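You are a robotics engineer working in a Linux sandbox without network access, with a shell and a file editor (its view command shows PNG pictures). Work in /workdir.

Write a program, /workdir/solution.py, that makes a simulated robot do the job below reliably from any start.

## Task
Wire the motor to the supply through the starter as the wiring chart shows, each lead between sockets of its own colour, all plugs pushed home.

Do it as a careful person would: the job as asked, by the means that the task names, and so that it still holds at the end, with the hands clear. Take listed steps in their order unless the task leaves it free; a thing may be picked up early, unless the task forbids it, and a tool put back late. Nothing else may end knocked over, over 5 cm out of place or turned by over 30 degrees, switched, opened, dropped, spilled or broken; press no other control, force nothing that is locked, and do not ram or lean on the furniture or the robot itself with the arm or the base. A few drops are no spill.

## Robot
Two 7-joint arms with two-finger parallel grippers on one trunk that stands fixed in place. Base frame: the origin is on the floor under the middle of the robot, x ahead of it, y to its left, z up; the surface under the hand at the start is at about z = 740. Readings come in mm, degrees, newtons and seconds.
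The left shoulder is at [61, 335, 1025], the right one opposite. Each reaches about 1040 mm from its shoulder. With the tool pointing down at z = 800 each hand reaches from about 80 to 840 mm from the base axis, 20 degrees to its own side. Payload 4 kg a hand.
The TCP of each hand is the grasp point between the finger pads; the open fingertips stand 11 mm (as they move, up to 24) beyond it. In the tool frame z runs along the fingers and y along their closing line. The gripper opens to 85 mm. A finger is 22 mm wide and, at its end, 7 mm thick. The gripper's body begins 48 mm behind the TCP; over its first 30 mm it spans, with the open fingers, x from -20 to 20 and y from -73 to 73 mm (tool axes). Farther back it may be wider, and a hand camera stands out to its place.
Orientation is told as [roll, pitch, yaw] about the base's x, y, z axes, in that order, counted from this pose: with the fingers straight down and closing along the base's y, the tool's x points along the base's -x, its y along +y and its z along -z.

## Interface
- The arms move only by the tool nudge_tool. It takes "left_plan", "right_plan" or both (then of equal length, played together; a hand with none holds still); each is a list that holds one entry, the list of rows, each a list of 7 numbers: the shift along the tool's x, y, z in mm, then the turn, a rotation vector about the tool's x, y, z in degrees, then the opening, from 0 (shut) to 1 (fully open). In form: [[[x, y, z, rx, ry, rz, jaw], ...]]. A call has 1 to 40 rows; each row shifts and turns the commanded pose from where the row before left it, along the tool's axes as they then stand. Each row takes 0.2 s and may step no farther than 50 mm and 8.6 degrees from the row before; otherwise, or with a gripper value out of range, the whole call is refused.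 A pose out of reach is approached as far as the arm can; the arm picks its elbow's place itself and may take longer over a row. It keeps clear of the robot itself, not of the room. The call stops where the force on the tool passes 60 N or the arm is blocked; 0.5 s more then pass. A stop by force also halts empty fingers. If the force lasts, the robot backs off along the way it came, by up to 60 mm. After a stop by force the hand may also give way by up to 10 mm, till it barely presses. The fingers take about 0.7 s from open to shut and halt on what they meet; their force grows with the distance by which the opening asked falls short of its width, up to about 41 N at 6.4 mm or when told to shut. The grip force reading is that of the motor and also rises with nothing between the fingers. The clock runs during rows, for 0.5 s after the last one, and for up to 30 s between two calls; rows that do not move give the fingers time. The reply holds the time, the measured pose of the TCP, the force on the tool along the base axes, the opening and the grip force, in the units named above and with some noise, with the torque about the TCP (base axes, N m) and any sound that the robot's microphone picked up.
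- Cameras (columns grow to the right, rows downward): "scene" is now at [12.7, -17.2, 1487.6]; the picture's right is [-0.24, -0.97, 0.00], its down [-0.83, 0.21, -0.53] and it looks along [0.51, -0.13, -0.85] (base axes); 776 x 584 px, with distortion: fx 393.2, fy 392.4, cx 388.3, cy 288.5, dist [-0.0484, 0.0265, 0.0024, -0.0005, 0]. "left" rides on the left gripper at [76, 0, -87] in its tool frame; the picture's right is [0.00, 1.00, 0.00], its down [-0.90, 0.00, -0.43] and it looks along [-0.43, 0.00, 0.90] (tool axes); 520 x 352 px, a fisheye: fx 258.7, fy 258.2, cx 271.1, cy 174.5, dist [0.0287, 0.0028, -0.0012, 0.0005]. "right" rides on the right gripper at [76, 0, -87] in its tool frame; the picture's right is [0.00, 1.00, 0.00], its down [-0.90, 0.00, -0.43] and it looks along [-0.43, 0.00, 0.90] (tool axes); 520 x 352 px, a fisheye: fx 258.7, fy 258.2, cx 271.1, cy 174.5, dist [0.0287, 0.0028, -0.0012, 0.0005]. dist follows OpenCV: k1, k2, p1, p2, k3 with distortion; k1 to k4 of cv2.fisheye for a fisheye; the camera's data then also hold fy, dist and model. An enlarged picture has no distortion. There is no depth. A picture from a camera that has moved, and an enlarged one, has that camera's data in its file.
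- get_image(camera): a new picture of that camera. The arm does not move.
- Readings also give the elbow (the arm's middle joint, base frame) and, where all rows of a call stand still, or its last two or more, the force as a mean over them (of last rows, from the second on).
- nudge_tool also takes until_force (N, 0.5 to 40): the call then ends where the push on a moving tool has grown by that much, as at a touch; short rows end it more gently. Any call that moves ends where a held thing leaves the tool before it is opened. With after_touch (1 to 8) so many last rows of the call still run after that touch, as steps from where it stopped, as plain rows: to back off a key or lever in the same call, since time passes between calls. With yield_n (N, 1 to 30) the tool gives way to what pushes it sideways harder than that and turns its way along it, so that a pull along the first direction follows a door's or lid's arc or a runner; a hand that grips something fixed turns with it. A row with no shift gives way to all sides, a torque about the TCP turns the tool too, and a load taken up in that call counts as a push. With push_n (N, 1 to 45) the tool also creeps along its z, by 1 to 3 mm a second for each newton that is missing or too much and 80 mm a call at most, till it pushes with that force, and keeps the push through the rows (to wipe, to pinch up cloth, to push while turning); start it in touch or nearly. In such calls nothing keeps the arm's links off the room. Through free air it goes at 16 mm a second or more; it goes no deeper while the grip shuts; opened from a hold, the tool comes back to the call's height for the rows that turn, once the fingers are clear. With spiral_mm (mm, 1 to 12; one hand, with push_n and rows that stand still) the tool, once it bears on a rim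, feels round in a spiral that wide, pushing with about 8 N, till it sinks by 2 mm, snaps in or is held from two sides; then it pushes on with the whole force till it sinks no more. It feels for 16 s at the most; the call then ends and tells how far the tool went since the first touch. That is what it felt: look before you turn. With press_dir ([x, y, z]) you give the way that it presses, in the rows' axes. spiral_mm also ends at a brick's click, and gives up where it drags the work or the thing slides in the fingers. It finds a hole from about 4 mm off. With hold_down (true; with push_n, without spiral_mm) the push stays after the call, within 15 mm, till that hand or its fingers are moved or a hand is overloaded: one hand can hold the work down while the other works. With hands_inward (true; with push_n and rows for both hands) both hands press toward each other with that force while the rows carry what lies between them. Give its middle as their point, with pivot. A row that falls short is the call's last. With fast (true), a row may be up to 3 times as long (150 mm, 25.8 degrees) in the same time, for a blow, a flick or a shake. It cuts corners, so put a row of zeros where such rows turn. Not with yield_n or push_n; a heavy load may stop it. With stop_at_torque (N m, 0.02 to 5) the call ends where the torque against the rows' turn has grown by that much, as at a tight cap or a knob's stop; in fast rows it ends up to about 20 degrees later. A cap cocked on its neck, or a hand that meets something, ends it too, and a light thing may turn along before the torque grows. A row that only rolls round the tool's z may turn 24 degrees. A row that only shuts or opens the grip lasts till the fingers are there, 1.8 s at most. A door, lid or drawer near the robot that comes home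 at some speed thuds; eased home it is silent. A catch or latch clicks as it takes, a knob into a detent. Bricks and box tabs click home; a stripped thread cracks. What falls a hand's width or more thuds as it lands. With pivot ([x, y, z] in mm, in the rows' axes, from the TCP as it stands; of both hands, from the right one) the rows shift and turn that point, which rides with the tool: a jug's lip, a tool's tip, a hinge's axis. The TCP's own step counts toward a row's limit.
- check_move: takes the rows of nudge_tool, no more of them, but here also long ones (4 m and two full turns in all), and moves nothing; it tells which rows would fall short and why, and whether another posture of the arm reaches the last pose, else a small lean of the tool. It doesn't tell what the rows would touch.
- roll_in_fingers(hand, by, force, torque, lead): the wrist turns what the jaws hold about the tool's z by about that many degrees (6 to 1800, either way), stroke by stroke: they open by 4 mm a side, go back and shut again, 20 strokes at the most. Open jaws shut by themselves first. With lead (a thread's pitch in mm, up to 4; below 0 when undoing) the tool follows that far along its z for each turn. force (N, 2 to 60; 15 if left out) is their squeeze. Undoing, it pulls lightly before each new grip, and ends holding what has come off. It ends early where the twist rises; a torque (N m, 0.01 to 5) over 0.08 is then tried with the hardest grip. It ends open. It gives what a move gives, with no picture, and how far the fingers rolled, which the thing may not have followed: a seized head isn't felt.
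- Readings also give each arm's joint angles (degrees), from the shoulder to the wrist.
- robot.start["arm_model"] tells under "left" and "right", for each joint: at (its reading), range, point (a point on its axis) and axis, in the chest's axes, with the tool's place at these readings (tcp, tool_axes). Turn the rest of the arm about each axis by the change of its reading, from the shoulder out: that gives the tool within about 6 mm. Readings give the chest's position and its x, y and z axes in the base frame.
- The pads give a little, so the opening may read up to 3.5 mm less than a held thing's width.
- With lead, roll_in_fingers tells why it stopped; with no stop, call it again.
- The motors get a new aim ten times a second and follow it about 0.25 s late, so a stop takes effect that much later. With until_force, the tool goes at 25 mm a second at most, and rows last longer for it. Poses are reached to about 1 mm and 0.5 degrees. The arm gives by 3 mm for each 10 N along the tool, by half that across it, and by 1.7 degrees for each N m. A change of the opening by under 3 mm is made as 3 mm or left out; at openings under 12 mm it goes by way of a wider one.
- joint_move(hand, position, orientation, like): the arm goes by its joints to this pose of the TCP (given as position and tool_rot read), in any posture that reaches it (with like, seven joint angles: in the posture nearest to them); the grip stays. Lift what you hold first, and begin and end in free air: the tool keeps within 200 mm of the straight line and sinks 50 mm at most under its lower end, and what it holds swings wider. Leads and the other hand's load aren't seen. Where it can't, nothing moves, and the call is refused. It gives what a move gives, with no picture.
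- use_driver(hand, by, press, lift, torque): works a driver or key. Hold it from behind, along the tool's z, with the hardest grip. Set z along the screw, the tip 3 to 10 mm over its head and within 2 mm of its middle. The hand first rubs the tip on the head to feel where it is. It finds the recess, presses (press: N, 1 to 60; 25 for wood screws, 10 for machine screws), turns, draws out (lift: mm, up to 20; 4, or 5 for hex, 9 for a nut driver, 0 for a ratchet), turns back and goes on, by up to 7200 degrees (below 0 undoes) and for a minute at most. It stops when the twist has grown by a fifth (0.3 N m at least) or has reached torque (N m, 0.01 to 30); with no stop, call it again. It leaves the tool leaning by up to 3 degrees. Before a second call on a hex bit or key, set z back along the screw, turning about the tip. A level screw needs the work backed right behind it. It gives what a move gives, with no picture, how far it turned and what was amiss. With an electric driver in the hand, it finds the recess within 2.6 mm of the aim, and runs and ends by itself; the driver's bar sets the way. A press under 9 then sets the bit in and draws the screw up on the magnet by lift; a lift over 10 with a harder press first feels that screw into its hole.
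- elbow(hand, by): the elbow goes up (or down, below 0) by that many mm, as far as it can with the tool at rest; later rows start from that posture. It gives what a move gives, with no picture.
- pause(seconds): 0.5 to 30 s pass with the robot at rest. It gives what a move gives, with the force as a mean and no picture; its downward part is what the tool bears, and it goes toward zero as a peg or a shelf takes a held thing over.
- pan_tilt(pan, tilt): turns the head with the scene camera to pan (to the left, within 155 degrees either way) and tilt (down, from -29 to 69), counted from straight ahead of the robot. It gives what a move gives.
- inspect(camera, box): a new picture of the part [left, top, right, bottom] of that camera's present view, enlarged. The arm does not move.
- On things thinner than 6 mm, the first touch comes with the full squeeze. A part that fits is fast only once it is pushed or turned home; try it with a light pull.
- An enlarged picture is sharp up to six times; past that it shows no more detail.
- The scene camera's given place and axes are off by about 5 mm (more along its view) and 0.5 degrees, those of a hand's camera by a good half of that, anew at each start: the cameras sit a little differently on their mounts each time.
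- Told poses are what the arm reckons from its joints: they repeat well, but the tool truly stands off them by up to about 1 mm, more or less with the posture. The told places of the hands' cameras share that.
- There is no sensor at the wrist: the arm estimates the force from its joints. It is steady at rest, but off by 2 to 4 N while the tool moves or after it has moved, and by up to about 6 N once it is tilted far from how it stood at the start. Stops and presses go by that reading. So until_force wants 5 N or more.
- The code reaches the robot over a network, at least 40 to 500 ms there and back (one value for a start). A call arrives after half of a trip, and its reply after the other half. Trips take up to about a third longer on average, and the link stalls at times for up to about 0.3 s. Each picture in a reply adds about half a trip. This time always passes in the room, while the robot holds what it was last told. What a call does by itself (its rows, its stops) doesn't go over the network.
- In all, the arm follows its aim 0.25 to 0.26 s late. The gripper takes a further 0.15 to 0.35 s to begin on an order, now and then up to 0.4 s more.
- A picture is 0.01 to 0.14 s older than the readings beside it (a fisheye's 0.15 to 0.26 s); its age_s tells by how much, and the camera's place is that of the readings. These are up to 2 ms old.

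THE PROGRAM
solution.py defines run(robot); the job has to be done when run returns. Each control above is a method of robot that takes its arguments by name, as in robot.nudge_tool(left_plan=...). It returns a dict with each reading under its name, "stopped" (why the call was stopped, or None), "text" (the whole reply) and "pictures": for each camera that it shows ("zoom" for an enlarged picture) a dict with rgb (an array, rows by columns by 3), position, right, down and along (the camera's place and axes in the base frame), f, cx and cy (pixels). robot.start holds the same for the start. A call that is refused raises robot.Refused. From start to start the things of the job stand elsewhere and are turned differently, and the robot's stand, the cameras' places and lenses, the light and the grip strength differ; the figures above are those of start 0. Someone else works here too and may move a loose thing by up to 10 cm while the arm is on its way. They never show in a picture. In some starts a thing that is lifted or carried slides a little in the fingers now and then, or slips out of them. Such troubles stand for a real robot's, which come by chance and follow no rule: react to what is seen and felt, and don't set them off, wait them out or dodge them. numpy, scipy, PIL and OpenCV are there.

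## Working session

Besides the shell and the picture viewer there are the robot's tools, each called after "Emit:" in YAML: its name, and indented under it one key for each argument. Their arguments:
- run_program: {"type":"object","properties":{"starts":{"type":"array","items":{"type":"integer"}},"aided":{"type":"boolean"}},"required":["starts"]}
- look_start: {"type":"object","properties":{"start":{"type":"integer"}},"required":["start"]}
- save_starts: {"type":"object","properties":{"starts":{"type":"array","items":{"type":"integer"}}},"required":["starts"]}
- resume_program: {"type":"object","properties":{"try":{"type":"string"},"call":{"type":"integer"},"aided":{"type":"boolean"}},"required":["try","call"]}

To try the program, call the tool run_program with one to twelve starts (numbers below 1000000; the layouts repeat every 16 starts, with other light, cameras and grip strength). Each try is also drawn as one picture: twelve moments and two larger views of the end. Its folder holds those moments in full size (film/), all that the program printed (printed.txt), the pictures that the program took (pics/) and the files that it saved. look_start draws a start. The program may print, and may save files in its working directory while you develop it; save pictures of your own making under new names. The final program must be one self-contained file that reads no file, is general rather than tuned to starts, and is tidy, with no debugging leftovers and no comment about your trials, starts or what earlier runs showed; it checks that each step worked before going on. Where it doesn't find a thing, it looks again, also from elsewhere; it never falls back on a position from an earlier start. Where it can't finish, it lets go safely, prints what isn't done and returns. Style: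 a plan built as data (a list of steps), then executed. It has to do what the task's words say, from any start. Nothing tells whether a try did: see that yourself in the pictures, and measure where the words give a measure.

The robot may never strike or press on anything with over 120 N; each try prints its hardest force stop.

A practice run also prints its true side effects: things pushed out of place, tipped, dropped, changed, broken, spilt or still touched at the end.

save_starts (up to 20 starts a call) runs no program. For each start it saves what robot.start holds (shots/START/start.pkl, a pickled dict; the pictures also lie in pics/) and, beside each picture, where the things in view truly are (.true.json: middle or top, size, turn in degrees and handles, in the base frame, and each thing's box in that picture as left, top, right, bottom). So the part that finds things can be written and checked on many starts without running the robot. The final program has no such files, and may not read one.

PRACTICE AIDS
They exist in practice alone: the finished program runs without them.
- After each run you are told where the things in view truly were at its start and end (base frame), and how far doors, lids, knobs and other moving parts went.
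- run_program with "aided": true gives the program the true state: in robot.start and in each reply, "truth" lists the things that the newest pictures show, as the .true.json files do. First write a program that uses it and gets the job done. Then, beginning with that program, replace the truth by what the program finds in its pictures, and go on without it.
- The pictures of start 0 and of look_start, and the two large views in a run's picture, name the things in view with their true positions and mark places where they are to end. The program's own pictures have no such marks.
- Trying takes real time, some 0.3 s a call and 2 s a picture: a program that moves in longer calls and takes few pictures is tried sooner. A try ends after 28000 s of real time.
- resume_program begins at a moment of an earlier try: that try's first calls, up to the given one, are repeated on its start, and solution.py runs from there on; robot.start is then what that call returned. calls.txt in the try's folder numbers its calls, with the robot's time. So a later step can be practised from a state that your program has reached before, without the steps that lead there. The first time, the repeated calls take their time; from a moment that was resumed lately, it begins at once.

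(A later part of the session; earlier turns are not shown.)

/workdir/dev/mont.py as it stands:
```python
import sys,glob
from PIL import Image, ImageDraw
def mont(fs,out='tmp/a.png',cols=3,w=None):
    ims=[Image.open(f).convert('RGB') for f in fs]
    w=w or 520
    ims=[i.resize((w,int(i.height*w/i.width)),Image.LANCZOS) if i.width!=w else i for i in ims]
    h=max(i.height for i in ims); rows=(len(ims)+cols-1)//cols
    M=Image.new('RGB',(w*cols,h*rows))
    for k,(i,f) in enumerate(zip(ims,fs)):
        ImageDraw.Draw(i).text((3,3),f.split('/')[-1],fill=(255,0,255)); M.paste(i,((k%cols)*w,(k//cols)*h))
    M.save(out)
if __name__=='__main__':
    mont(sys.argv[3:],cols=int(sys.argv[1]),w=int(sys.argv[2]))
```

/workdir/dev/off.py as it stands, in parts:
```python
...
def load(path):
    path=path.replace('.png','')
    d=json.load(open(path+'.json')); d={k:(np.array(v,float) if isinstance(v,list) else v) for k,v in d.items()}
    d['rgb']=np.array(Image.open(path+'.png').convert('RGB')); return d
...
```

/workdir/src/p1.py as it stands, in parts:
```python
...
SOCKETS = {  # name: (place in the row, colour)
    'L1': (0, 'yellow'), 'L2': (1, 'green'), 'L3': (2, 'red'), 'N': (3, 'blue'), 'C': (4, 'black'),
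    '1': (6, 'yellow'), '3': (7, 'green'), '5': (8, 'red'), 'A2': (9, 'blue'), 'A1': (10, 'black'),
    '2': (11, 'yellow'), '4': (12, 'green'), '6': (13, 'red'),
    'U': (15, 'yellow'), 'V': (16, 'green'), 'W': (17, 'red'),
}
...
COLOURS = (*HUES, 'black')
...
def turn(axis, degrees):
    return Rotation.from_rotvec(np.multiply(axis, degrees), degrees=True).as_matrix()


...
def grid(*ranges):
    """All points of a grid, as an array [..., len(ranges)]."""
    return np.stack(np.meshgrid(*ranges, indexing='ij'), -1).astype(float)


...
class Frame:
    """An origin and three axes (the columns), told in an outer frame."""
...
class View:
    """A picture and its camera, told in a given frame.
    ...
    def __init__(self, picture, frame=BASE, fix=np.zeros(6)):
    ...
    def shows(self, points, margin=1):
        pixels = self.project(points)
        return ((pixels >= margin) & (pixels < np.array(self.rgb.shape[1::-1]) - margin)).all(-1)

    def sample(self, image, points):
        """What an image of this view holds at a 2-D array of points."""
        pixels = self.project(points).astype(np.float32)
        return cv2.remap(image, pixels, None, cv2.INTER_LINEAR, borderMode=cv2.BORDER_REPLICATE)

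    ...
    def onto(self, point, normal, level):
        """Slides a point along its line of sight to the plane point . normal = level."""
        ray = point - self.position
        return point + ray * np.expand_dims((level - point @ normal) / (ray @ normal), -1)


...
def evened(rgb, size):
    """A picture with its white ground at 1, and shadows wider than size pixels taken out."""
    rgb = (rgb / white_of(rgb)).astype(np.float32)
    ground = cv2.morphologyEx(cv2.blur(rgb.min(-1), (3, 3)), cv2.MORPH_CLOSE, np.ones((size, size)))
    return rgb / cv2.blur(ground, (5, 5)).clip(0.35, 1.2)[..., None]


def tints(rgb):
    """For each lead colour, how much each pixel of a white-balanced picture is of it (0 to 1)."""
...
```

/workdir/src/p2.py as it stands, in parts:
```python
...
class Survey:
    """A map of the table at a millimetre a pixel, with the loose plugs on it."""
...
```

View /workdir/tmp/a.png

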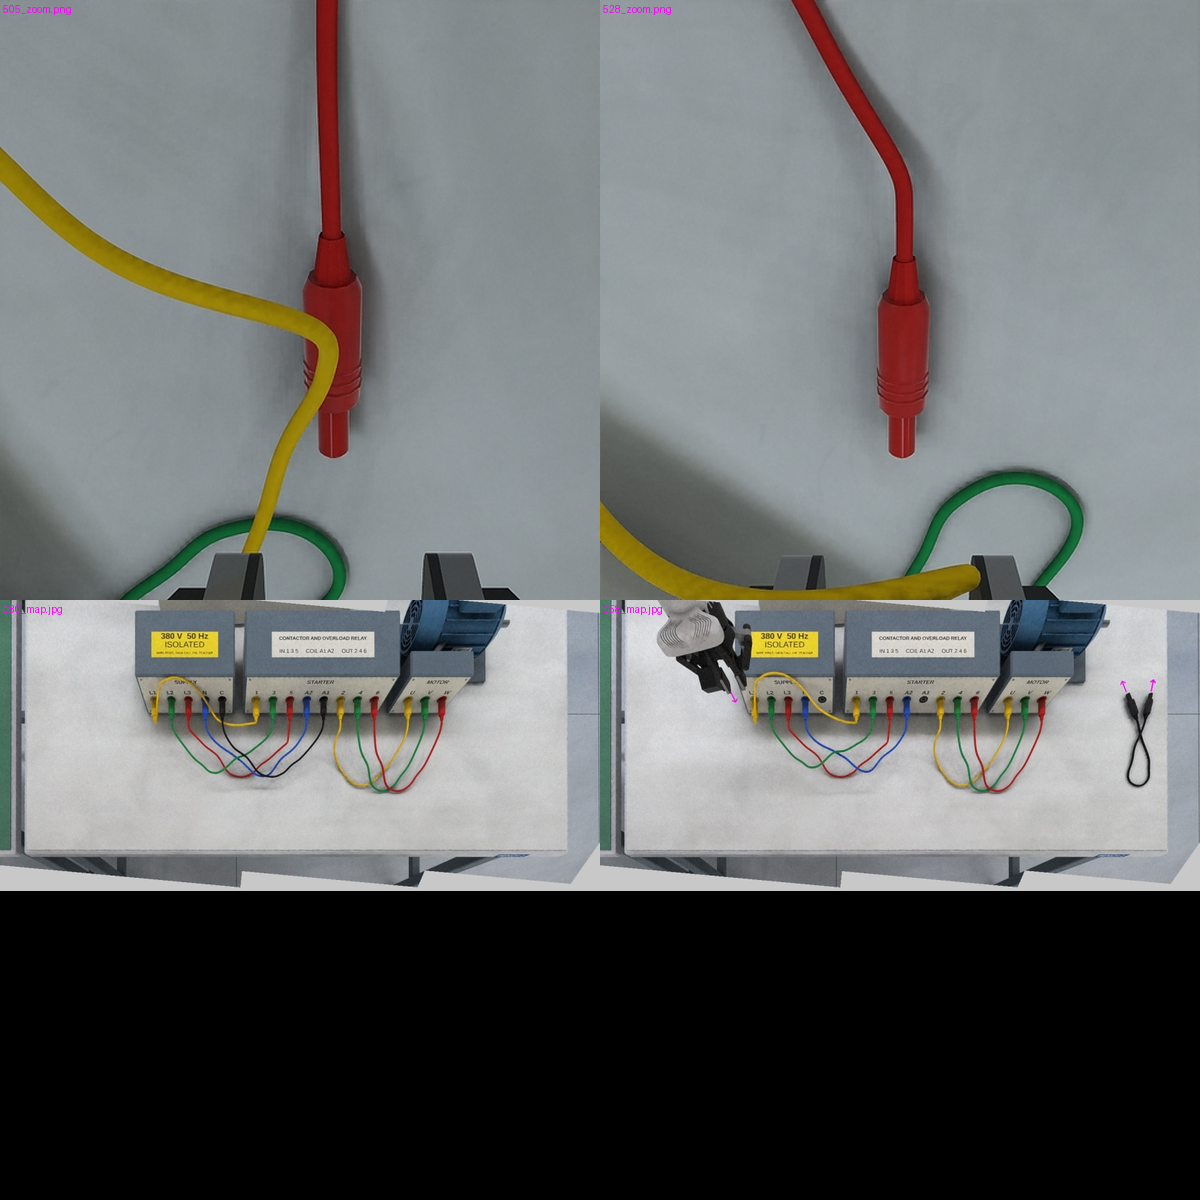

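```bash
cd /workdir && cat > dev/stat2.py <<'EOF'
import re,glob,sys,numpy as np
np.set_printoptions(precision=1, suppress=True, linewidth=200)
num=lambda s:[float(v) for v in re.findall(r'-?\d+\.?\d*',s)]
rows=[];gaps=[]
for f in sorted(glob.glob('runs/0[2-9]*_start*/log.txt')):
    L=open(f).read().split('\n'); spot=None
    for i,l in enumerate(L):
        if l.startswith('CONNECT'): ends=l.split(')')[0][9:]; second=l.count("'")==6
        if l.startswith('chosen') and 'array' in l and "'" in l: spot=num(l.split('array')[1]); first=l.split("'")[1]
        if l.startswith('pick') and second and spot:
            v=num(l.split('[',1)[1]); rows.append((f,ends,first,spot[0],spot[1],v[0],v[1],v[3],v[7]))
        if l.startswith('  gap'): gaps.append((num(l.split('[')[1])[0],f,l))
print(len(rows), len(set(r[0] for r in rows)))
for e in sorted(set((r[1],r[2]) for r in rows)):
    a=np.array([r[3:] for r in rows if (r[1],r[2])==e])
    print(e,len(a),'spot',np.percentile(a[:,0],[0,50,100]),np.percentile(a[:,1],[0,50,100]),'plug x',np.percentile(a[:,2],[0,10,50,90,100]),'y',np.percentile(a[:,3],[0,50,100]),'yaw',np.percentile(a[:,4],[0,50,100]))
g=np.array([x[0] for x in gaps]); print(len(g),np.percentile(g,[0,0.5,5,50,95,99,99.5,100]))
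for x in sorted(gaps)[-14:]: print(x[1:],)
for r in sorted(rows,key=lambda r:-r[-1])[:12]: print(r)
EOF
python3 dev/stat2.py
```

```text
440 54
("'2', 'U'", '2') 26 spot [-218.5 -183.4 -157.8] [-657.4 -608.2 -544.5] plug x [-247.5 -233.7 -189.9 -144.2 -136.9] y [-636.6 -583.9 -487.2] yaw [-118.1  -84.   -68. ]
("'2', 'U'", 'U') 30 spot [-196.4 -188.8 -145.3] [-372.3 -325.7 -311.3] plug x [-197.9 -196.7 -179.4 -169.3 -153.6] y [-432.8 -377.7 -333. ] yaw [ 81.4  93.6 122.8]
("'4', 'V'", '4') 37 spot [-196.4 -188.8  -94.4] [-710.9 -646.3 -599.7] plug x [-228.2 -215.6 -190.4 -165.  -119.8] y [-697.1 -599.3 -553.6] yaw [-177.7  -91.9  -66.4]
("'4', 'V'", 'V') 17 spot [-266.1 -188.8 -157.8] [-500.7 -361.7 -314.6] plug x [-265.8 -203.2 -176.8 -160.  -143.8] y [-452.3 -380.1 -338.5] yaw [ 70.8  80.3 111.5]
("'6', 'W'", '6') 51 spot [-196.4 -188.8  -94.4] [-746.9 -651.7 -635.7] plug x [-242.1 -207.8 -189.2 -159.7 -103.9] y [-718.7 -631.6 -583.7] yaw [-117.   -80.5  -42.3]
("'6', 'W'", 'W') 4 spot [-170.3 -170.3 -170.3] [-350.6 -350.6 -350.6] plug x [-208.4 -198.6 -175.1 -158.8 -152. ] y [-391.8 -387.5 -381.4] yaw [73.8 83.4 98.4]
("'C', 'A1'", 'A1') 13 spot [-218.5 -188.8 -170.3] [-211.5 -145.7  -98.6] plug x [-227.1 -225.2 -196.6 -158.3 -140.4] y [-232.9 -170.1 -108.4] yaw [ 47.1  83.8 102.7]
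("'C', 'A1'", 'C') 43 spot [-237.7 -157.8 -157.8] [-372.7 -372.7 -270.4] plug x [-248.6 -192.  -171.  -147.1 -127. ] y [-371.  -341.9 -238.9] yaw [-122.4  -84.7  -69.2]
("'L1', '1'", '1') 46 spot [-188.8 -188.8 -145.3] [-19.9  -1.7  45.4] plug x [-249.2 -211.7 -180.6 -148.7 -141.4] y [-134.4  -36.2   19.3] yaw [ 63.5  85.9 126.9]
("'L1', '1'", 'L1') 8 spot [-196.4 -188.8 -171.8] [-214.3 -214.3 -167.7] plug x [-219.3 -208.7 -182.2 -167.  -164.3] y [-202.9 -186.3 -114.3] yaw [-108.3  -82.4  -76. ]
("'L2', '3'", '3') 33 spot [-188.8 -170.3 -133. ] [-37.7   9.4  20.8] plug x [-233.  -204.  -173.7 -142.  -128.3] y [-133.5  -24.9   24.2] yaw [ 34.3  82.3 100.6]
("'L2', '3'", 'L2') 23 spot [-188.8 -188.8 -170.3] [-297.4 -250.3 -250.3] plug x [-203.5 -199.9 -184.  -151.6 -143.6] y [-269.4 -221.1 -184. ] yaw [-96.5 -84.1 -74.9]
("'L3', '5'", '5') 13 spot [-237.7 -188.8 -157.8] [-161.6  -73.7  -59.3] plug x [-224.  -221.1 -170.9 -146.1 -115.6] y [-217.8 -117.1  -69.1] yaw [ 39.4  95.7 142.9]
("'L3', '5'", 'L3') 42 spot [-243.2 -157.8 -157.8] [-300.7 -300.7 -245.2] plug x [-242.1 -199.2 -163.1 -140.1 -136.2] y [-308.9 -260.9 -231.4] yaw [-106.5  -79.2  -66.4]
("'N', 'A2'", 'A2') 3 spot [-188.8 -188.8 -188.8] [-109.7 -109.7 -109.7] plug x [-186.3 -186.2 -185.9 -179.7 -178.2] y [-151.5 -150.3 -145.7] yaw [77.4 80.1 95.8]
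("'N', 'A2'", 'N') 51 spot [-218.5 -157.8 -133. ] [-380.8 -336.7 -256.5] plug x [-215.8 -184.7 -160.7 -136.8 -131.3] y [-340.1 -299.9 -236.6] yaw [-95.  -87.4 -66.8]
1759 [-16.   -1.7  -1.3  -0.5   0.7   1.2   1.5  16. ]
('runs/029_start55/log.txt', '  gap L3 [ 1.3 -0.2  0. ] 0.04')
('runs/036_start94/log.txt', '  gap A2 [ 1.3 -1.1  0. ] 0.02')
('runs/036_start94/log.txt', '  gap L3 [1.3 0.1 0. ] 0.02')
('runs/044_start229/log.txt', '  gap 2 [ 1.3 -0.2  0. ] 0.02')
('runs/029_start58/log.txt', '  gap U [ 1.4 -0.3  0. ] 0.01')
('runs/029_start55/log.txt', '  gap L3 [ 1.7 -0.5  0. ] 0.03')
('runs/044_start208/log.txt', '  gap 1 [ 1.8 -0.3  0. ] 0.01')
('runs/036_start94/log.txt', '  gap L3 [ 2.  -0.7  0. ] 0.02')
('runs/036_start94/log.txt', '  gap L3 [ 2.1 -0.2  0. ] 0.03')
('runs/036_start94/log.txt', '  gap 1 [2.4 0.3 0. ] 0.01')
('runs/024_start20/log.txt', '  gap V [ 3.9 -0.4  0. ] 0.1')
('runs/036_start78/log.txt', '  gap V [ 8.9 -0.4  0. ] 0.1')
('runs/044_start264/log.txt', '  gap 4 [10.1 -0.5  0. ] 0.1')
('runs/028_start43/log.txt', '  gap C [16.   2.9  0. ] 0.38')
('runs/025_start33/log.txt', "'4', 'V'", 'V', -188.8, -361.7, -173.0, -368.1, 82.13, 24.07)
('runs/027_start40/log.txt', "'4', 'V'", 'V', -170.3, -314.6, -168.6, -338.5, 79.87, 21.37)
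('runs/029_start48/log.txt', "'4', 'V'", 'V', -188.8, -361.7, -193.6, -380.1, 86.17, 21.08)
('runs/036_start88/log.txt', "'4', 'V'", 'V', -170.3, -314.6, -176.4, -364.1, 77.5, 20.61)
('runs/025_start32/log.txt', "'4', 'V'", 'V', -188.8, -361.7, -181.0, -391.3, 80.34, 20.32)
('runs/028_start43/log.txt', "'C', 'A1'", 'A1', -170.3, -98.6, -140.4, -119.0, 54.22, 19.12)
('runs/036_start78/log.txt', "'4', 'V'", '4', -157.8, -660.7, -184.9, -658.0, -104.92, 18.71)
('runs/036_start126/log.txt', "'4', 'V'", '4', -157.8, -660.7, -165.4, -651.6, -76.22, 18.67)
('runs/025_start35/log.txt', "'6', 'W'", '6', -196.4, -635.7, -197.2, -622.4, -72.44, 17.98)
('runs/029_start49/log.txt', "'4', 'V'", 'V', -188.8, -361.7, -166.0, -370.0, 79.75, 16.59)
('runs/026_start46/log.txt', "'6', 'W'", '6', -170.3, -729.4, -176.1, -718.7, -82.51, 15.14)
('runs/044_start208/log.txt', "'4', 'V'", 'V', -188.8, -361.7, -176.8, -382.0, 79.93, 15.09)
```

```bash
cd /workdir && cat > dev/over.py <<'EOF'
exec(open('dev/off.py').read())
import re,os
NOTE=lambda *a:None
num=lambda s:[float(v) for v in re.findall(r'-?\d+\.?\d*',s)]
out=[]
for d in sys.argv[2:]:
    L=open(d+'/log.txt').read().split('\n'); fix={}
    for l in L:
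        if l.startswith('calib'):
            side=l.split()[1]; v=num(l.split(']',1)[1]); bench=Frame(np.array(v[:3]),turn(Z,v[3])); fix[side]=np.array(v[4:10]); hf=np.array(v[10:16])
    picks=[]
    for i,l in enumerate(L):
        if l.startswith('pick') and 'CABLE' not in l and 'seen' in L[i+2]:
            v=num(l.split('[',1)[1]); s=num(L[i+2].split('[',1)[1]); picks.append((l.split()[1],l.split()[2],np.array(v[:3]),np.array(v[:3])+s[:3],v[3]+s[3],i))
    files=sorted(glob.glob(d+'/pics/*_zoom.json'),key=lambda f:int(os.path.basename(f).split('_')[0]))
    meta=[json.load(open(f)) for f in files]; head=[m['position'][2]>1400 for m in meta]
    for k in range(3,len(files)):
        if not head[k] and all(head[k-3:k]):
            pic=load(files[k][:-5]); v0=View(pic,bench); c=v0.onto(v0.position+np.array([(pic['rgb'].shape[1]/2-pic['cx'])/pic['f'],(pic['rgb'].shape[0]/2-pic['cy'])/pic['f'],1])@v0.axes,Z,7)
            if not picks: break
            side,col,m0,m,yaw,line=picks[0]
            if np.linalg.norm(c-m0)>25: continue
            picks.pop(0)
            view=View(pic,bench,fix[side])
            sv=Survey.__new__(Survey); sv.find_plugs=lambda c:[]; sv.__init__([View(load(f[:-5]),bench,hf) for f in files[k-3:k]])
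            maps=tints(evened(view.rgb,91))
            loc=grid(range(-40,27,2),range(-24,25,2),range(8,74,2)).reshape(-1,33,3)
            above=m+loc@turn(Z,yaw).T
            for colour in {SOCKETS[n][1] for n in sv.filled}-{col}:
                both=np.minimum(view.sample(maps[colour],above)*view.shows(above),sv.view.sample(sv.tints[colour],above))>0.5
                if both.sum():
                    p=loc[both]; print(files[k],line,col,m[:2],round(yaw),colour,both.sum(),(abs(p[:,1])<=16).sum(),p.min(0),p.max(0),flush=True)
    print('done',d,len(picks),flush=True)
EOF
(python3 dev/over.py x runs/044_start* runs/036_start* > tmp/over1.txt 2>&1 &) ; timeout 560 python3 dev/over.py x runs/029_start* runs/02[5678]_start* > tmp/over2.txt 2>&1; cat tmp/over1.txt tmp/over2.txt
```

```text
done runs/029_start48 22
done runs/029_start49 23
done runs/029_start50 22
done runs/029_start51 20
done runs/029_start52 19
done runs/029_start53 20
done runs/029_start54 21
done runs/029_start55 20
done runs/029_start56 22
done runs/029_start57 20
done runs/029_start58 20
done runs/029_start59 19
done runs/025_start32 20
done runs/025_start33 21
done runs/025_start34 21
done runs/025_start35 21
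done runs/025_start37 20
done runs/025_start38 21
done runs/025_start40 23
done runs/025_start42 20
done runs/025_start43 21
done runs/025_start44 21
done runs/025_start46 31
done runs/025_start47 22
done runs/026_start33 21
done runs/026_start46 24
done runs/027_start40 21
done runs/027_start43 22
done runs/028_start40 24
done runs/028_start43 23
```

```bash
cd /workdir && cat runs/044_start208/pics/505_zoom.json; echo; cat runs/044_start208/pics/501_zoom.json; echo; grep calib runs/044_start208/log.txt; cat tmp/over1.txt | tail -3
```

```text
{"position": [381.5, -27.8, 919.8], "right": [-0.9441, 0.3297, 0.0033], "down": [0.2528, 0.7171, 0.6495], "along": [0.2117, 0.614, -0.7603], "f": 721.4, "cx": 294.8, "cy": 391.6, "age_s": 0.194}
{"position": [17.8, -6.6, 1492.5], "right": [-0.0885, -0.9961, 0.0], "down": [-0.8165, 0.0725, -0.5728], "along": [0.5705, -0.0507, -0.8197], "f": 1037.4, "cx": -265.8, "cy": 252.3, "age_s": 0.051}
calib left [9, 6, 10, 10, 7] [564.2 152.1 740. ] -0.06 [-0.2 -1.6  4.6  0.3 -0.   0. ] [-0.8  0.3 -2.3 -0.   0.2  0.2]
calib left [9, 7, 10, 10, 8] [564.2 152.1 740. ] -0.07 [-0.2 -1.7  4.6  0.3 -0.   0. ] [-0.9  0.3 -2.3 -0.   0.2  0.2]
calib right [11, 9, 11, 8, 10] [564.  152.1 739.9] 0.04 [ 0.4 -2.   1.5 -0.1 -0.1  0.1] [-0.2  0.3 -2.  -0.   0.2  0.1]
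calib right [11, 9, 11, 8, 11] [564.  152.1 739.9] 0.04 [ 0.4 -2.1  1.5 -0.1 -0.1  0.1] [-0.2  0.3 -2.  -0.   0.2  0.1]
```

```bash
cd /workdir && pkill -f over.py; sed -i 's/if np.linalg.norm(c-m0)>25: continue/if np.linalg.norm((c-m0)[:2])>45 or not 150<v0.position[2]<215: print("skip",files[k],c,m0,v0.position); continue/' dev/over.py && timeout 560 python3 dev/over.py x runs/044_start208 2>&1 | head -30
```

```text
runs/044_start208/pics/215_zoom.json 185 green [-177.2 -380.2] 80 yellow 15 15 [-14. -12.  70.] [-4.  2. 72.]
runs/044_start208/pics/505_zoom.json 509 red [-142.3  -69.8] 71 yellow 585 544 [-40. -24.   8.] [26.  0. 54.]
runs/044_start208/pics/528_zoom.json 536 red [-115.1  -69. ] 44 yellow 72 72 [  0. -12.  50.] [26. -4. 72.]
skip runs/044_start208/pics/562_zoom.json [   2.2 -288.2    7. ] [-173.2 -119.5    7. ] [-178.6 -289.7  129.4]
done runs/044_start208 0
```

```bash
cd /workdir && (python3 dev/over.py x runs/044_start* runs/036_start* runs/02[678]_start* > tmp/over1.txt 2>&1 &) ; python3 dev/over.py x runs/029_start* runs/025_start* > tmp/over2.txt 2>&1; sleep 45; cat tmp/over1.txt tmp/over2.txt | grep -v 'done.* 0$' | grep -v skip | cut -c1-150
```

```text
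runs/044_start139/pics/370_zoom.json 361 yellow [-196.9  -25.3] 91 green 74 59 [-14. -18.  52.] [10. 24. 62.]
runs/044_start139/pics/581_zoom.json 603 green [-166.9 -226.7] -75 blue 344 190 [-20.  10.   8.] [26. 24. 72.]
runs/044_start139/pics/581_zoom.json 603 green [-166.9 -226.7] -75 red 140 2 [-40.  16.  24.] [-8. 24. 66.]
runs/044_start204/pics/180_zoom.json 142 green [-113.1 -192. ] 3 yellow 2 0 [-38. -20.   8.] [-30. -18.   8.]
runs/044_start204/pics/446_zoom.json 437 red [-22.8 153.1] 6 green 6 0 [-26.  24.   8.] [-18.  24.  14.]
runs/044_start204/pics/552_zoom.json 559 blue [-134.4 -255.5] -90 red 119 81 [-40.  -8.  14.] [-10.  24.  28.]
runs/044_start204/pics/690_zoom.json 719 black [-167.4 -170.3] 82 yellow 85 65 [ -8. -24.  12.] [26. -6. 72.]
runs/044_start204/pics/690_zoom.json 719 black [-167.4 -170.3] 82 blue 5 0 [-40. -24.  14.] [-40. -24.  22.]
runs/044_start204/pics/690_zoom.json 719 black [-167.4 -170.3] 82 red 177 10 [-36. -24.   8.] [ 10. -16.  30.]
runs/044_start204/pics/690_zoom.json 719 black [-167.4 -170.3] 82 green 615 345 [-40. -24.   8.] [26. -6. 72.]
runs/044_start208/pics/215_zoom.json 185 green [-177.2 -380.2] 80 yellow 15 15 [-14. -12.  70.] [-4.  2. 72.]
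done runs/029_start48 22
done runs/029_start49 23
done runs/029_start50 22
done runs/029_start51 20
done runs/029_start52 19
done runs/029_start53 20
done runs/029_start54 21
done runs/029_start55 20
done runs/029_start56 22
done runs/029_start57 20
done runs/029_start58 20
done runs/029_start59 19
done runs/025_start32 20
done runs/025_start33 21
done runs/025_start34 21
done runs/025_start35 21
done runs/025_start37 20
done runs/025_start38 21
done runs/025_start40 23
done runs/025_start42 20
done runs/025_start43 21
done runs/025_start44 21
done runs/025_start46 31
done runs/025_start47 22
```

```bash
cd /workdir && ls runs/029_start48/pics | wc -l; head -3 tmp/over2.txt | cut -c1-200; sleep 420; cat tmp/over1.txt | grep -v 'done.* 0$' | grep -v skip | tail -n +12 | cut -c1-150; grep -c done tmp/over1.txt
```

```text
0
done runs/029_start48 22
done runs/029_start49 23
done runs/029_start50 22
runs/044_start208/pics/505_zoom.json 509 red [-142.3  -69.8] 71 yellow 585 544 [-40. -24.   8.] [26.  0. 54.]
runs/044_start208/pics/528_zoom.json 536 red [-115.1  -69. ] 44 yellow 72 72 [  0. -12.  50.] [26. -4. 72.]
runs/044_start220/pics/562_zoom.json 571 blue [-130.6 -263.7] -81 red 96 50 [-40.   4.  16.] [-10.  24.  30.]
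runs/044_start220/pics/678_zoom.json 703 black [ -80.5 -315.8] 60 blue 511 336 [ -6. -24.  10.] [20. 24. 52.]
runs/044_start220/pics/678_zoom.json 703 black [ -80.5 -315.8] 60 red 1 1 [26. 10. 48.] [26. 10. 48.]
runs/044_start220/pics/718_zoom.json 747 black [-166.1 -152.3] 20 yellow 334 237 [-4. -2.  8.] [26. 24. 50.]
runs/044_start220/pics/718_zoom.json 747 black [-166.1 -152.3] 20 red 44 5 [ 14. -22.  30.] [ 26. -16.  44.]
runs/044_start220/pics/718_zoom.json 747 black [-166.1 -152.3] 20 green 518 334 [-12. -24.  20.] [26. 24. 72.]
runs/044_start220/pics/753_zoom.json 788 black [-154.7 -268.6] -105 blue 141 123 [-40.  -6.  20.] [ 0. 24. 34.]
runs/044_start229/pics/599_zoom.json 617 green [-143.  -270.5] -77 blue 51 10 [-40.  14.  42.] [-26.  24.  52.]
runs/044_start237/pics/643_zoom.json 675 black [-185.  -167.5] 79 green 38 0 [-26. -24.  28.] [ 26. -20.  72.]
runs/044_start251/pics/386_zoom.json 372 yellow [-188.6  -35. ] 91 green 71 57 [ -6. -14.  52.] [18. 24. 60.]
runs/044_start264/pics/315_zoom.json 289 red [ -41.4 -806.8] -30 yellow 18 7 [-40.  12.   8.] [-26.  24.  10.]
runs/044_start264/pics/353_zoom.json 333 red [-187.3 -656.9] -82 yellow 5 5 [20. 12. 48.] [24. 16. 54.]
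runs/044_start264/pics/815_zoom.json 848 black [ -78.9 -381.4] 25 yellow 206 0 [-20. -24.  26.] [ 22. -20.  48.]
runs/044_start295/pics/176_zoom.json 142 green [ -42.9 -203.7] 1 yellow 161 0 [-40. -24.  10.] [-24. -22.  62.]
runs/044_start295/pics/576_zoom.json 593 green [-166.3  -94.4] 21 yellow 653 525 [-32. -24.   8.] [26. 18. 72.]
runs/044_start295/pics/612_zoom.json 635 green [-158.  -132.3] 100 yellow 405 220 [-30. -24.   8.] [24. -8. 70.]
runs/044_start295/pics/612_zoom.json 635 green [-158.  -132.3] 100 red 130 106 [-40. -24.  12.] [-6.  6. 28.]
runs/036_start126/pics/206_zoom.json 166 green [-205.3 -432.3] 4 yellow 691 416 [-24. -24.   8.] [26. 24. 72.]
runs/036_start126/pics/645_zoom.json 667 green [-175.8 -222.1] -88 blue 118 0 [-16.  18.  34.] [22. 24. 72.]
runs/036_start62/pics/203_zoom.json 167 green [-205.6 -432.4] 2 yellow 657 419 [-22. -24.   8.] [26. 24. 72.]
runs/036_start62/pics/649_zoom.json 675 green [-168.7 -188.7] -91 blue 1 0 [-8. 24. 72.] [-8. 24. 72.]
runs/036_start62/pics/649_zoom.json 675 green [-168.7 -188.7] -91 red 127 0 [-40.  18.  14.] [ 0. 24. 42.]
runs/036_start72/pics/332_zoom.json 310 red [-150.3 -657.2] -69 yellow 625 479 [ -8. -24.  10.] [26. 24. 72.]
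runs/036_start72/pics/552_zoom.json 561 blue [-132.5 -260.6] -86 red 109 69 [-40.  -4.  20.] [-8. 24. 32.]
runs/036_start78/pics/202_zoom.json 167 green [-207.3 -432.1] 2 yellow 685 435 [-22. -24.   8.] [26. 24. 72.]
runs/036_start78/pics/635_zoom.json 658 green [-162.4 -197.3] -87 blue 313 157 [-22.   8.  32.] [26. 24. 72.]
runs/036_start88/pics/355_zoom.json 331 red [-160.6 -644. ] -64 yellow 17 16 [  4. -24.  54.] [ 26. -10.  70.]
runs/036_start94/pics/687_zoom.json 714 green [-162.7 -186.6] -89 blue 309 145 [-20.   6.  36.] [26. 24. 72.]
runs/036_start94/pics/687_zoom.json 714 green [-162.7 -186.6] -89 red 25 5 [-40.  16.   8.] [-32.  24.  20.]
done runs/026_start33 21
done runs/026_start46 24
done runs/027_start40 21
done runs/027_start43 22
done runs/028_start40 24
done runs/028_start43 23
26ls: cannot access 'runs/029_start48/pics': No such file or directory
```

```bash
cd /workdir && python3 dev/mont.py 6 270 $(grep -v 'done\|skip' tmp/over1.txt | sed 's/\[[^]]*\]//' | awk '$7>=50{print $1}' | uniq)
```

```text
Traceback (most recent call last):
  File "/workdir/dev/mont.py", line 13, in <module>
    mont(sys.argv[3:],cols=int(sys.argv[1]),w=int(sys.argv[2]))
    ~~~~^^^^^^^^^^^^^^^^^^^^^^^^^^^^^^^^^^^^^^^^^^^^^^^^^^^^^^^
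  File "/workdir/dev/mont.py", line 4, in mont
    ims=[Image.open(f).convert('RGB') for f in fs]
         ~~~~~~~~~~^^^
PIL.UnidentifiedImageError: cannot identify image file 'runs/044_start139/pics/370_zoom.json'
```

View /workdir/tmp/a.png

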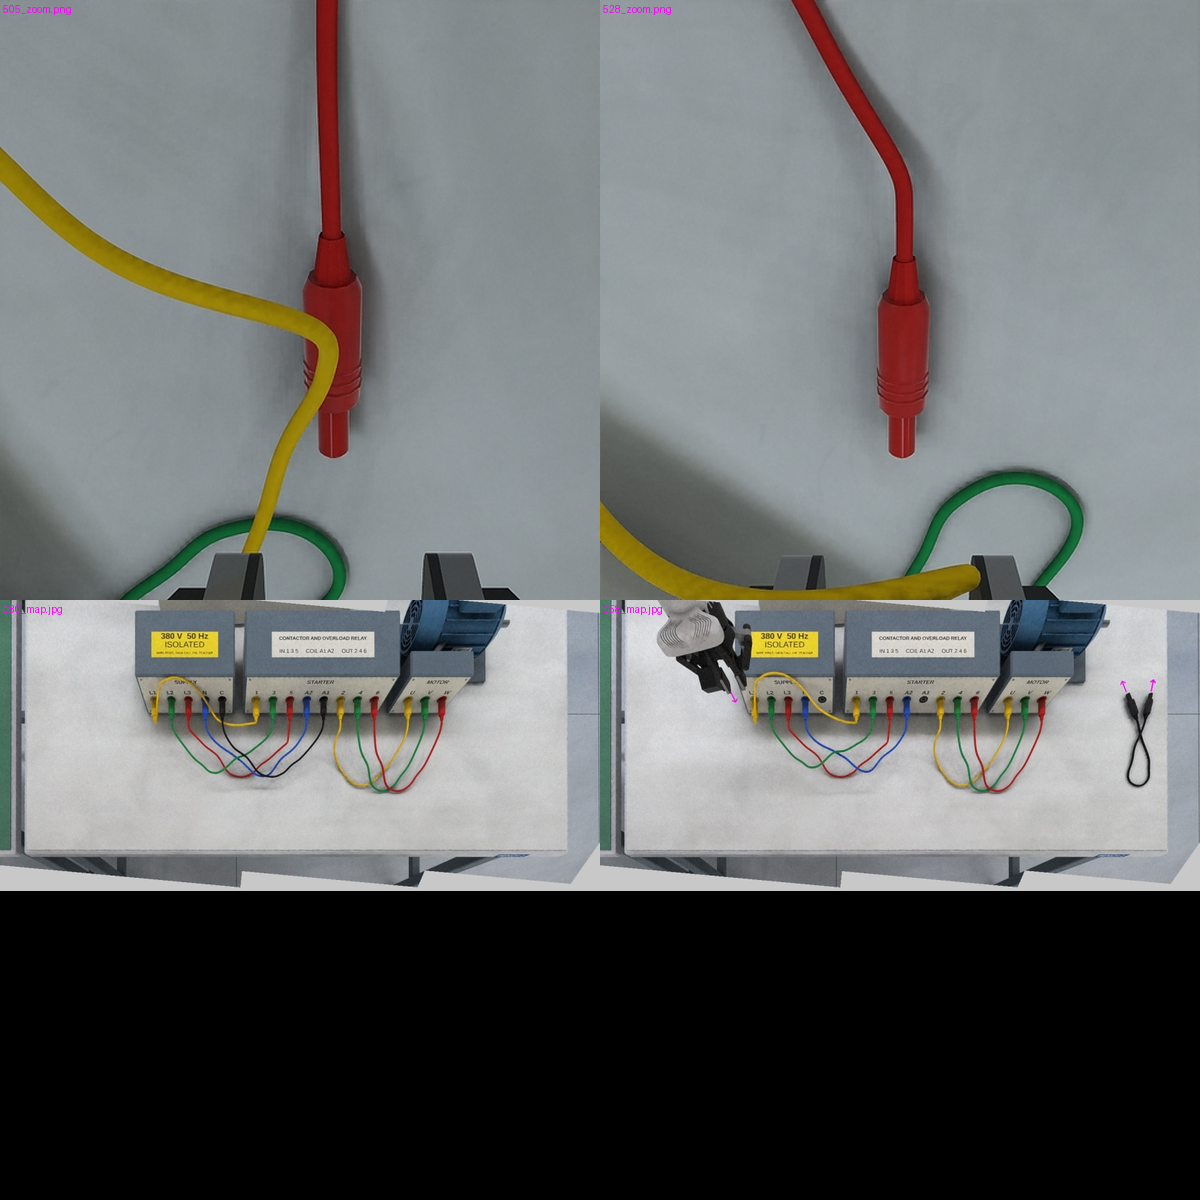

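```bash
cd /workdir && python3 dev/mont.py 7 250 $(grep -v 'done\|skip' tmp/over1.txt | sed 's/\[[^]]*\]//; s/json/png/' | awk '$7>=50{print $1}' | uniq) && echo ok
```

```text
ok
```

View /workdir/tmp/a.png

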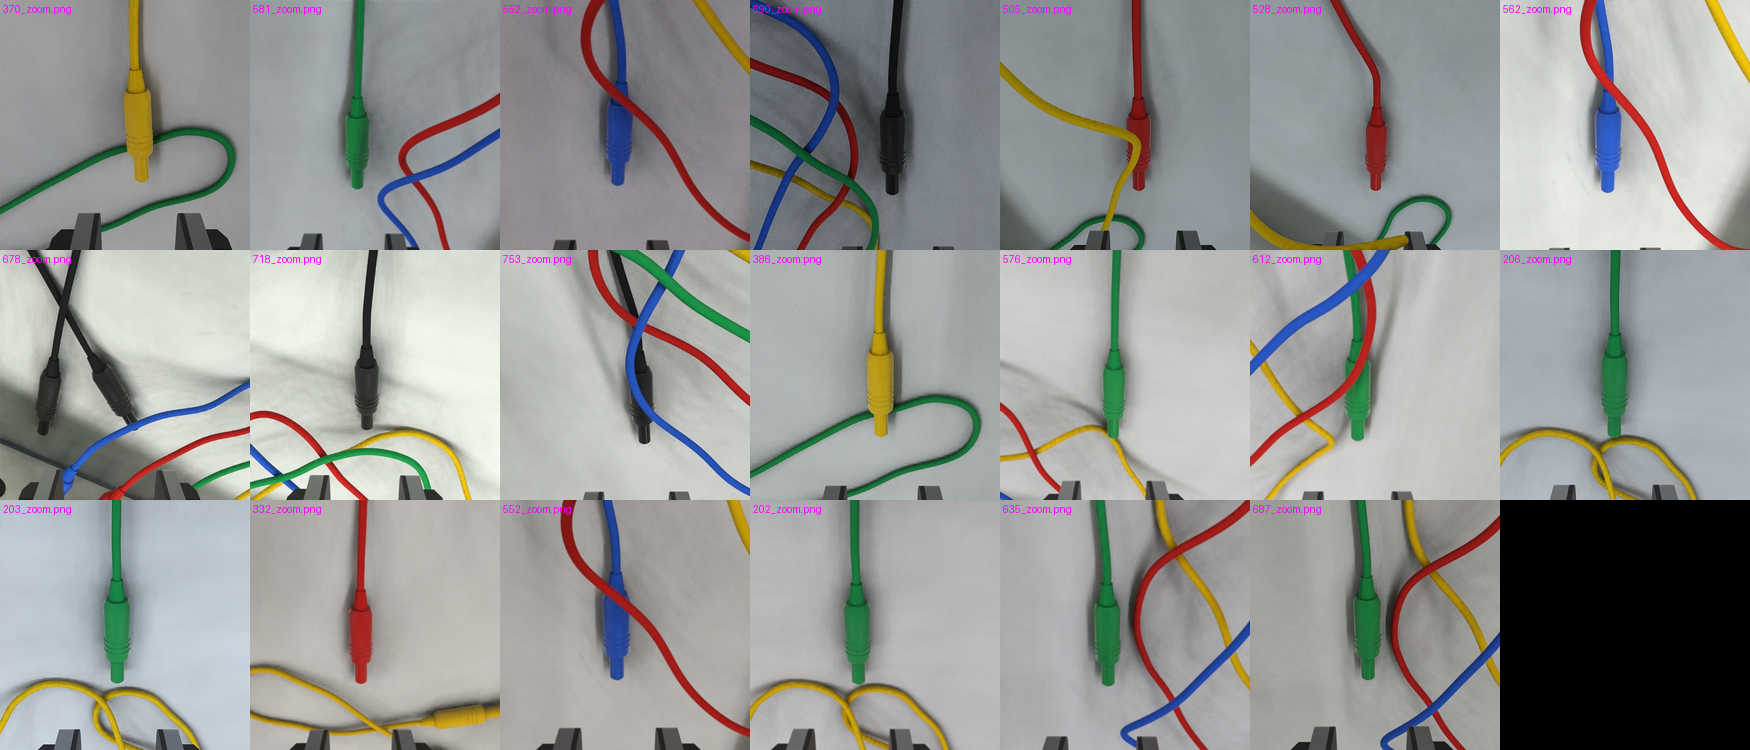

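```bash
cd /workdir && grep -n -A22 'gap 1 \[2.4' runs/036_start94/log.txt | grep -v 'saved\|fit' | sed 's/ rot \[[^]]*\] e \[[^]]*\]//; s/ j \[[^]]*\]//; s/stopped in row.*got//' | cut -c1-130; grep 'calib' runs/036_start94/log.txt | tail -2; grep '  gap' runs/036_start94/log.txt | sed 's/\[ */[/' | awk '{printf "%s %s; ", $2, $3}'; echo; cat > tmp/near.py <<'EOF'
exec(open('dev/off.py').read())
import re,os
num=lambda s:[float(v) for v in re.findall(r'-?\d+\.?\d*',s)]
for d in sorted(glob.glob('runs/044_start*')):
    l=[l for l in open(d+'/log.txt') if l.startswith('calib')][-1]; v=num(l.split(']',1)[1]); bench=Frame(np.array(v[:3]),turn(Z,v[3])); hf=np.array(v[10:16])
    sv=Survey.__new__(Survey); sv.find_plugs=lambda c:[]; sv.__init__([View(load(f),bench,hf) for f in sorted(glob.glob(d+'/pics/*_zoom.png'))[:3]])
    print(d[-3:],v[:2],sv.edges)
EOF
python3 tmp/near.py
```

```text
383:  gap 1 [2.4 0.3 0. ] 0.01
384-  t532.2 r grip [ -27.9 -215.8  124.9] [ 0. 10.  0.] F [-0.1 -1.4  0.5] w 20.7 0.0
385-  t534.3 r go 7 [ -55.5 -216.3   62.2] [0. 5. 0.] F [ 1.7 -0.6  0.4] w 20.7 0.1
386-  t535.5 r grip [ -55.7 -216.2   62.2] [0. 5. 0.] F [ 1.8 -0.3  0.4] w 8.0 0.0
387-  t538.8 r go 15 
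388-  t539.9 r go 2 [ -48.5 -216.3   61.6] [0. 5. 0.] F [-2.1 -0.7 -0.5] w 8.0 0.0
389-  t540.9 r go 2 [ -48.4 -216.4   61.6] [0. 5. 0.] F [-5.4 -1.3  0.3] w 8.0 0.4
390-  t541.9 r go 2 [ -48.3 -216.3   61.7] [0. 5. 0.] F [-7.9 -1.5  0.6] w 8.0 0.1
391-  t542.9 r go 2 [ -47.8 -216.3   61.6] [0. 5. 0.] F [-11.1  -1.3   0.9] w 8.0 0.0
392-  t544.0 r go 2 [ -46.6 -216.5   61.8] [0. 5. 0.] F [-15.   -1.4   2.4] w 8.0 0.3
393-  t545.0 r go 2 [ -46.5 -216.5   62. ] [0. 5. 0.] F [-17.2  -0.7   0.9] w 8.0 0.3
394-  t546.0 r go 2 [ -46.4 -216.5   62. ] [0. 5. 0.] F [-20.4  -1.3   1.7] w 8.0 0.1
395-  t547.1 r go 2 [ -46.3 -216.5   62.2] [0. 5. 0.] F [-23.2  -1.5   1.2] w 8.0 0.3
396-  t548.1 r go 2 [ -46.2 -216.5   62.3] [0. 5. 0.] F [-26.3  -1.6   1.9] w 8.0 0.1
397-  t549.1 r go 2 [ -46.  -216.6   62.5] [0. 5. 0.] F [-29.3  -2.1   1.9] w 8.0 0.2
398-  t550.2 r go 2 [ -45.9 -216.8   63. ] [0. 5. 0.] F [-32.4   0.5   0.7] w 8.0 0.1
399-  t551.2 r go 2 [ -45.8 -216.5   63.3] [0. 5. 0.] F [-34.8  -1.    1.3] w 8.0 0.0
400-  t552.2 r go 2 [ -45.6 -216.4   63.5] [0. 5. 0.] F [-36.9  -1.3   2.4] w 8.0 0.3
401-  t553.2 r go 2 [ -45.5 -216.4   63.7] [0. 5. 0.] F [-37.3  -1.8   0.6] w 8.0 0.3
402-  t554.3 r go 2 [ -45.3 -216.4   63.8] [0. 5. 0.] F [-38.9  -1.    1. ] w 8.0 0.0
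403-  t555.3 r go 2 [ -45.2 -216.4   63.8] [0. 5. 0.] F [-37.7  -1.    1. ] w 8.0 0.5
404-  t556.3 r go 2 [ -45.1 -216.4   63.8] [0. 5. 0.] F [-37.3  -0.4   0.3] w 8.0 0.2
405-  t558.7 r go 9 [ -46.9 -216.4   63.2] [0. 5. 0.] F [-3.3 -0.9 -0.3] w 8.0 0.1
calib left [9, 6, 10, 9, 8] [713.6 152.5 739.8] 0.1 [ 1.8 -1.  -6.1 -0.2 -0.  -0.1] [-3.4  0.4  2.4 -0.1 -0.   0.1]
calib right [11, 9, 12, 8, 11] [714.4 152.5 739.6] -0.34 [ 2.7  2.2 -0.4 -0.1 -0.   0.5] [-7.5  0.7  1.7 -0.1  0.2  0.4]
2 [-0.8; U [-1.7; 4 [-1.4; V [-2.1; 6 [-0.6; W [-1.7; 1 [2.4; 1 [0.9; L1 [-0.5; L3 [2.1; L3 [2.; L3 [1.3; 5 [0.1; N [-0.2; A2 [1.3; L2 [-0.; 3 [0.4; C [1.; A1 [-1.; L1 [0.; L2 [0.5; L3 [-0.5; N [-0.3; C [-1.2; 1 [0.7; 3 [0.4; 5 [0.1; A2 [0.7; A1 [-0.7; 2 [-0.4; 4 [-1.2; 6 [-0.7; U [-1.4; V [-2.3; W [-1.9; 
139 [664.1, 301.7] (-304.0, -920.0, 298.0)
204 [613.7, 351.7] (-304.0, -921.0, 298.0)
208 [564.0, 152.1] (-303.0, -924.0, 297.0)
220 [613.8, 352.1] (-303.0, -923.0, 298.0)
229 [565.1, 302.1] (-303.0, -921.0, 297.0)
237 [715.1, 302.3] (-303.0, -923.0, 298.0)
251 [663.9, 301.9] (-303.0, -924.0, 300.0)
264 [713.8, 201.8] (-303.0, -923.0, 297.0)
281 [564.1, 251.7] (-303.0, -922.0, 299.0)
287 [614.0, 151.9] (-305.0, -923.0, 296.0)
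290 [614.1, 251.4] (-303.0, -922.0, 300.0)
295 [664.5, 152.0] (-304.0, -924.0, 299.0)
```

```bash
cd /workdir && grep -o 't[0-9.]* . .*heard: [a-z, ]*' runs/044_start208/log.txt | sed 's/ \[.*heard/ heard/; s/stopped.*one//' | cut -c1-50 | tr '\n' ';'; echo; sed -n '362,383p' runs/036_start94/log.txt | grep -v 'saved' | sed 's/ rot \[[^]]*\] e \[[^]]*\]//; s/ j \[[^]]*\]//; s/stopped in row.*got//' | cut -c1-130; grep -n -B14 'gap L3 \[ 2.1' runs/036_start94/log.txt | grep -v 'saved' | sed 's/ rot \[[^]]*\] e \[[^]]*\]//; s/ j \[[^]]*\]//; s/stopped in row.*got//' | cut -c1-130
```

```text
t170.2 r go 2 heard: snap;t221.5 r go 2 heard: snap;t273.2 r go 2 heard: snap;t313.3 r go 2 heard: snap;t398.6 r go 2 heard: snap;t440.9 r go 2 heard: snap;t528.3 l go 2 heard: snap;t574.4 l go 2 heard: snap;t729.3 l go 2 heard: snap;t829.3 l go 11 heard: pop stops so far;t857.7 l go 2 heard: snap stops so far;t901.6 l go 2 heard: snap stops so far;t956.3 l go 2 heard: snap stops so far;t1003.0 r go 2 heard: snap stops so far;t1056.8 l go 2 heard: snap stops so far;t1104.9 l go 2 heard: snap stops so far;t1159.9 r go 2 heard: snap stops so far;t1203.3 r go 2 heard: snap stops so far;
  t505.8 r go 12 [-157.3   30.9  450.3] [46.7 40.   0. ] F [ 5.3 -0.9 -1.2] w 13.3 40.2
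  t508.9 r go 12 [-158.2   30.8  395.7] [46.7 35.   0. ] F [ 3.5 -1.2  1.3] w 13.3 41.1
  t512.1 r go 13 [ -79.9 -217.   116.9] [ 0. 22.  0.] F [1.2 0.1 0.1] w 13.3 40.8
  t513.7 r go 5 [ -80.1 -216.2   67.1] [ 0. 22.  0.] F [ 2.6 -0.2 -0.9] w 13.3 40.7
  fit [-2.3  1.2  0.2  1.3]
  sight 1 0.02 [ 0.  -0.8 -0.2]
  t516.5 r go 4 [ -41.4 -218.8   66.4] [ 0.  22.2  0. ] F [ 1.  -0.3 -0.1] w 13.3 41.2
  t520.7 r go 18 [ -27.  -218.1   65.8] [ 0.  22.2  0. ] F [-5.8 -0.8  2.2] w 13.3 40.7
  felt [10.5  0.7 -0.7]
  t521.8 r go 2 [ -26.6 -218.2   65.9] [ 0.  22.2  0. ] F [-7.8 -0.5  2. ] w 13.3 41.1
  t522.8 r go 2 [ -26.3 -218.4   66.1] [ 0.  22.2  0. ] F [-9.3 -0.1 -0.5] w 13.3 40.6
  t523.8 r go 2 [ -25.2 -217.9   66.5] [ 0.  22.2  0. ] F [-13.    0.1  -0.1] w 13.3 40.1
  t524.8 r go 2 [ -22.5 -217.8   66.3] [ 0.  22.2  0. ] F [-9.9  0.1 -1.9] w 13.3 40.6 heard: snap
  t525.9 r go 2 [ -22.7 -217.8   65.8] [ 0.  22.2  0. ] F [-2.9 -0.7 -0.9] w 13.3 40.6
  pushed [14.8  0.9 -0.7]
  t527.1 r grip [ -21.9 -218.    65.6] [ 0.  22.2  0. ] F [ 2.9 -1.9 -1.7] w 24.0 0.1
  t528.4 r go 3 [ -38.6 -218.1  107.6] [ 0.  22.2  0. ] F [ 1.7 -0.1 -0.4] w 24.0 0.0
  t529.8 r go 3 [ -28.1 -215.5  124.6] [ 0. 10.  0.] F [-0.1 -1.3  0.3] w 24.0 0.0
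  fit [-2.4 -0.3 -0.   0.9]
  gap 1 [2.4 0.3 0. ] 0.01
477-  t647.4 r go 2 [-33.3 -73.1  62.1] [ 0.  22.3  0. ] F [-12.6  -3.2   0.9] w 13.3 40.7
478-  t648.4 r go 2 [-32.3 -73.3  62.1] [ 0.  22.3  0. ] F [-15.5  -2.5   1.3] w 13.3 41.0
479-  t649.5 r go 2 [-32.2 -73.4  62.2] [ 0.  22.3  0. ] F [-16.3  -2.4   1.6] w 13.3 40.8
480-  t650.5 r go 2 [-31.8 -73.2  62.2] [ 0.  22.3  0. ] F [-19.8  -2.3   2.5] w 13.3 40.9
481-  t651.5 r go 2 [-31.1 -73.5  62.1] [ 0.  22.3  0. ] F [-21.5  -0.3   2.8] w 13.3 40.5
482-  t652.5 r go 2 [-30.9 -73.3  62.3] [ 0.  22.3  0. ] F [-25.2  -2.3   4.4] w 13.3 41.0
483-  t653.5 r go 2 [-26.8 -73.6  63.5] [ 0.  22.3  0. ] F [-19.2   0.8  -1.4] w 13.3 40.5 heard: snap
484-  t655.2 r go 5 [-27.4 -73.4  63.1] [ 0.  22.3  0. ] F [-1.2 -1.2  0.5] w 13.3 40.7
485-  pushed [15.4  0.2  0.2]
486-  t656.4 r grip [-25.7 -73.4  63.4] [ 0.  22.3  0. ] F [ 0.3 -0.7  0.1] w 24.0 0.0
487-  t657.8 r go 4 [-43.3 -73.5 104.4] [ 0.  22.3  0. ] F [ 2.4 -1.1 -0.6] w 24.0 0.1
488-  t659.2 r go 3 [-28.5 -71.9 124.5] [ 0. 10.  0.] F [ 1.6 -2.6  0.3] w 24.0 0.0
489-  fit [-2.1  0.2  0.1 -0. ]
491:  gap L3 [ 2.1 -0.2  0. ] 0.03
```

```bash
cd /workdir && python3 - <<'EOF'
s=open('dev/over.py').read()
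a=s.index('            sv=Survey.__new__'); b=s.index("    print('done'")
s=s[:a]+'''            maps=tints(evened(view.rgb,91))
            body=m+grid(range(-36,16),[-2.5,0,2.5],[0])[:,:,0]@turn(Z,yaw).T
            for colour in set(COLOURS)-{col}:
                v=view.sample(maps[colour],body).mean()
                if v>0.015: print(files[k],line,col,m[:2],round(yaw),colour,round(float(v),3),flush=True)
'''
open('dev/over2.py','w').write(s.replace('print("skip",files[k],c,m0,v0.position); ',''))
EOF
python3 dev/over2.py x runs/044_start* runs/036_start* | cut -c6-100
```

```text
044_start204/pics/552_zoom.json 559 blue [-134.4 -255.5] -90 red 0.109
044_start208/pics/505_zoom.json 509 red [-142.3  -69.8] 71 yellow 0.253
044_start220/pics/562_zoom.json 571 blue [-130.6 -263.7] -81 red 0.045
044_start220/pics/753_zoom.json 788 black [-154.7 -268.6] -105 blue 0.258
044_start295/pics/612_zoom.json 635 green [-158.  -132.3] 100 yellow 0.024
044_start295/pics/612_zoom.json 635 green [-158.  -132.3] 100 red 0.204
036_start72/pics/552_zoom.json 561 blue [-132.5 -260.6] -86 red 0.122
```

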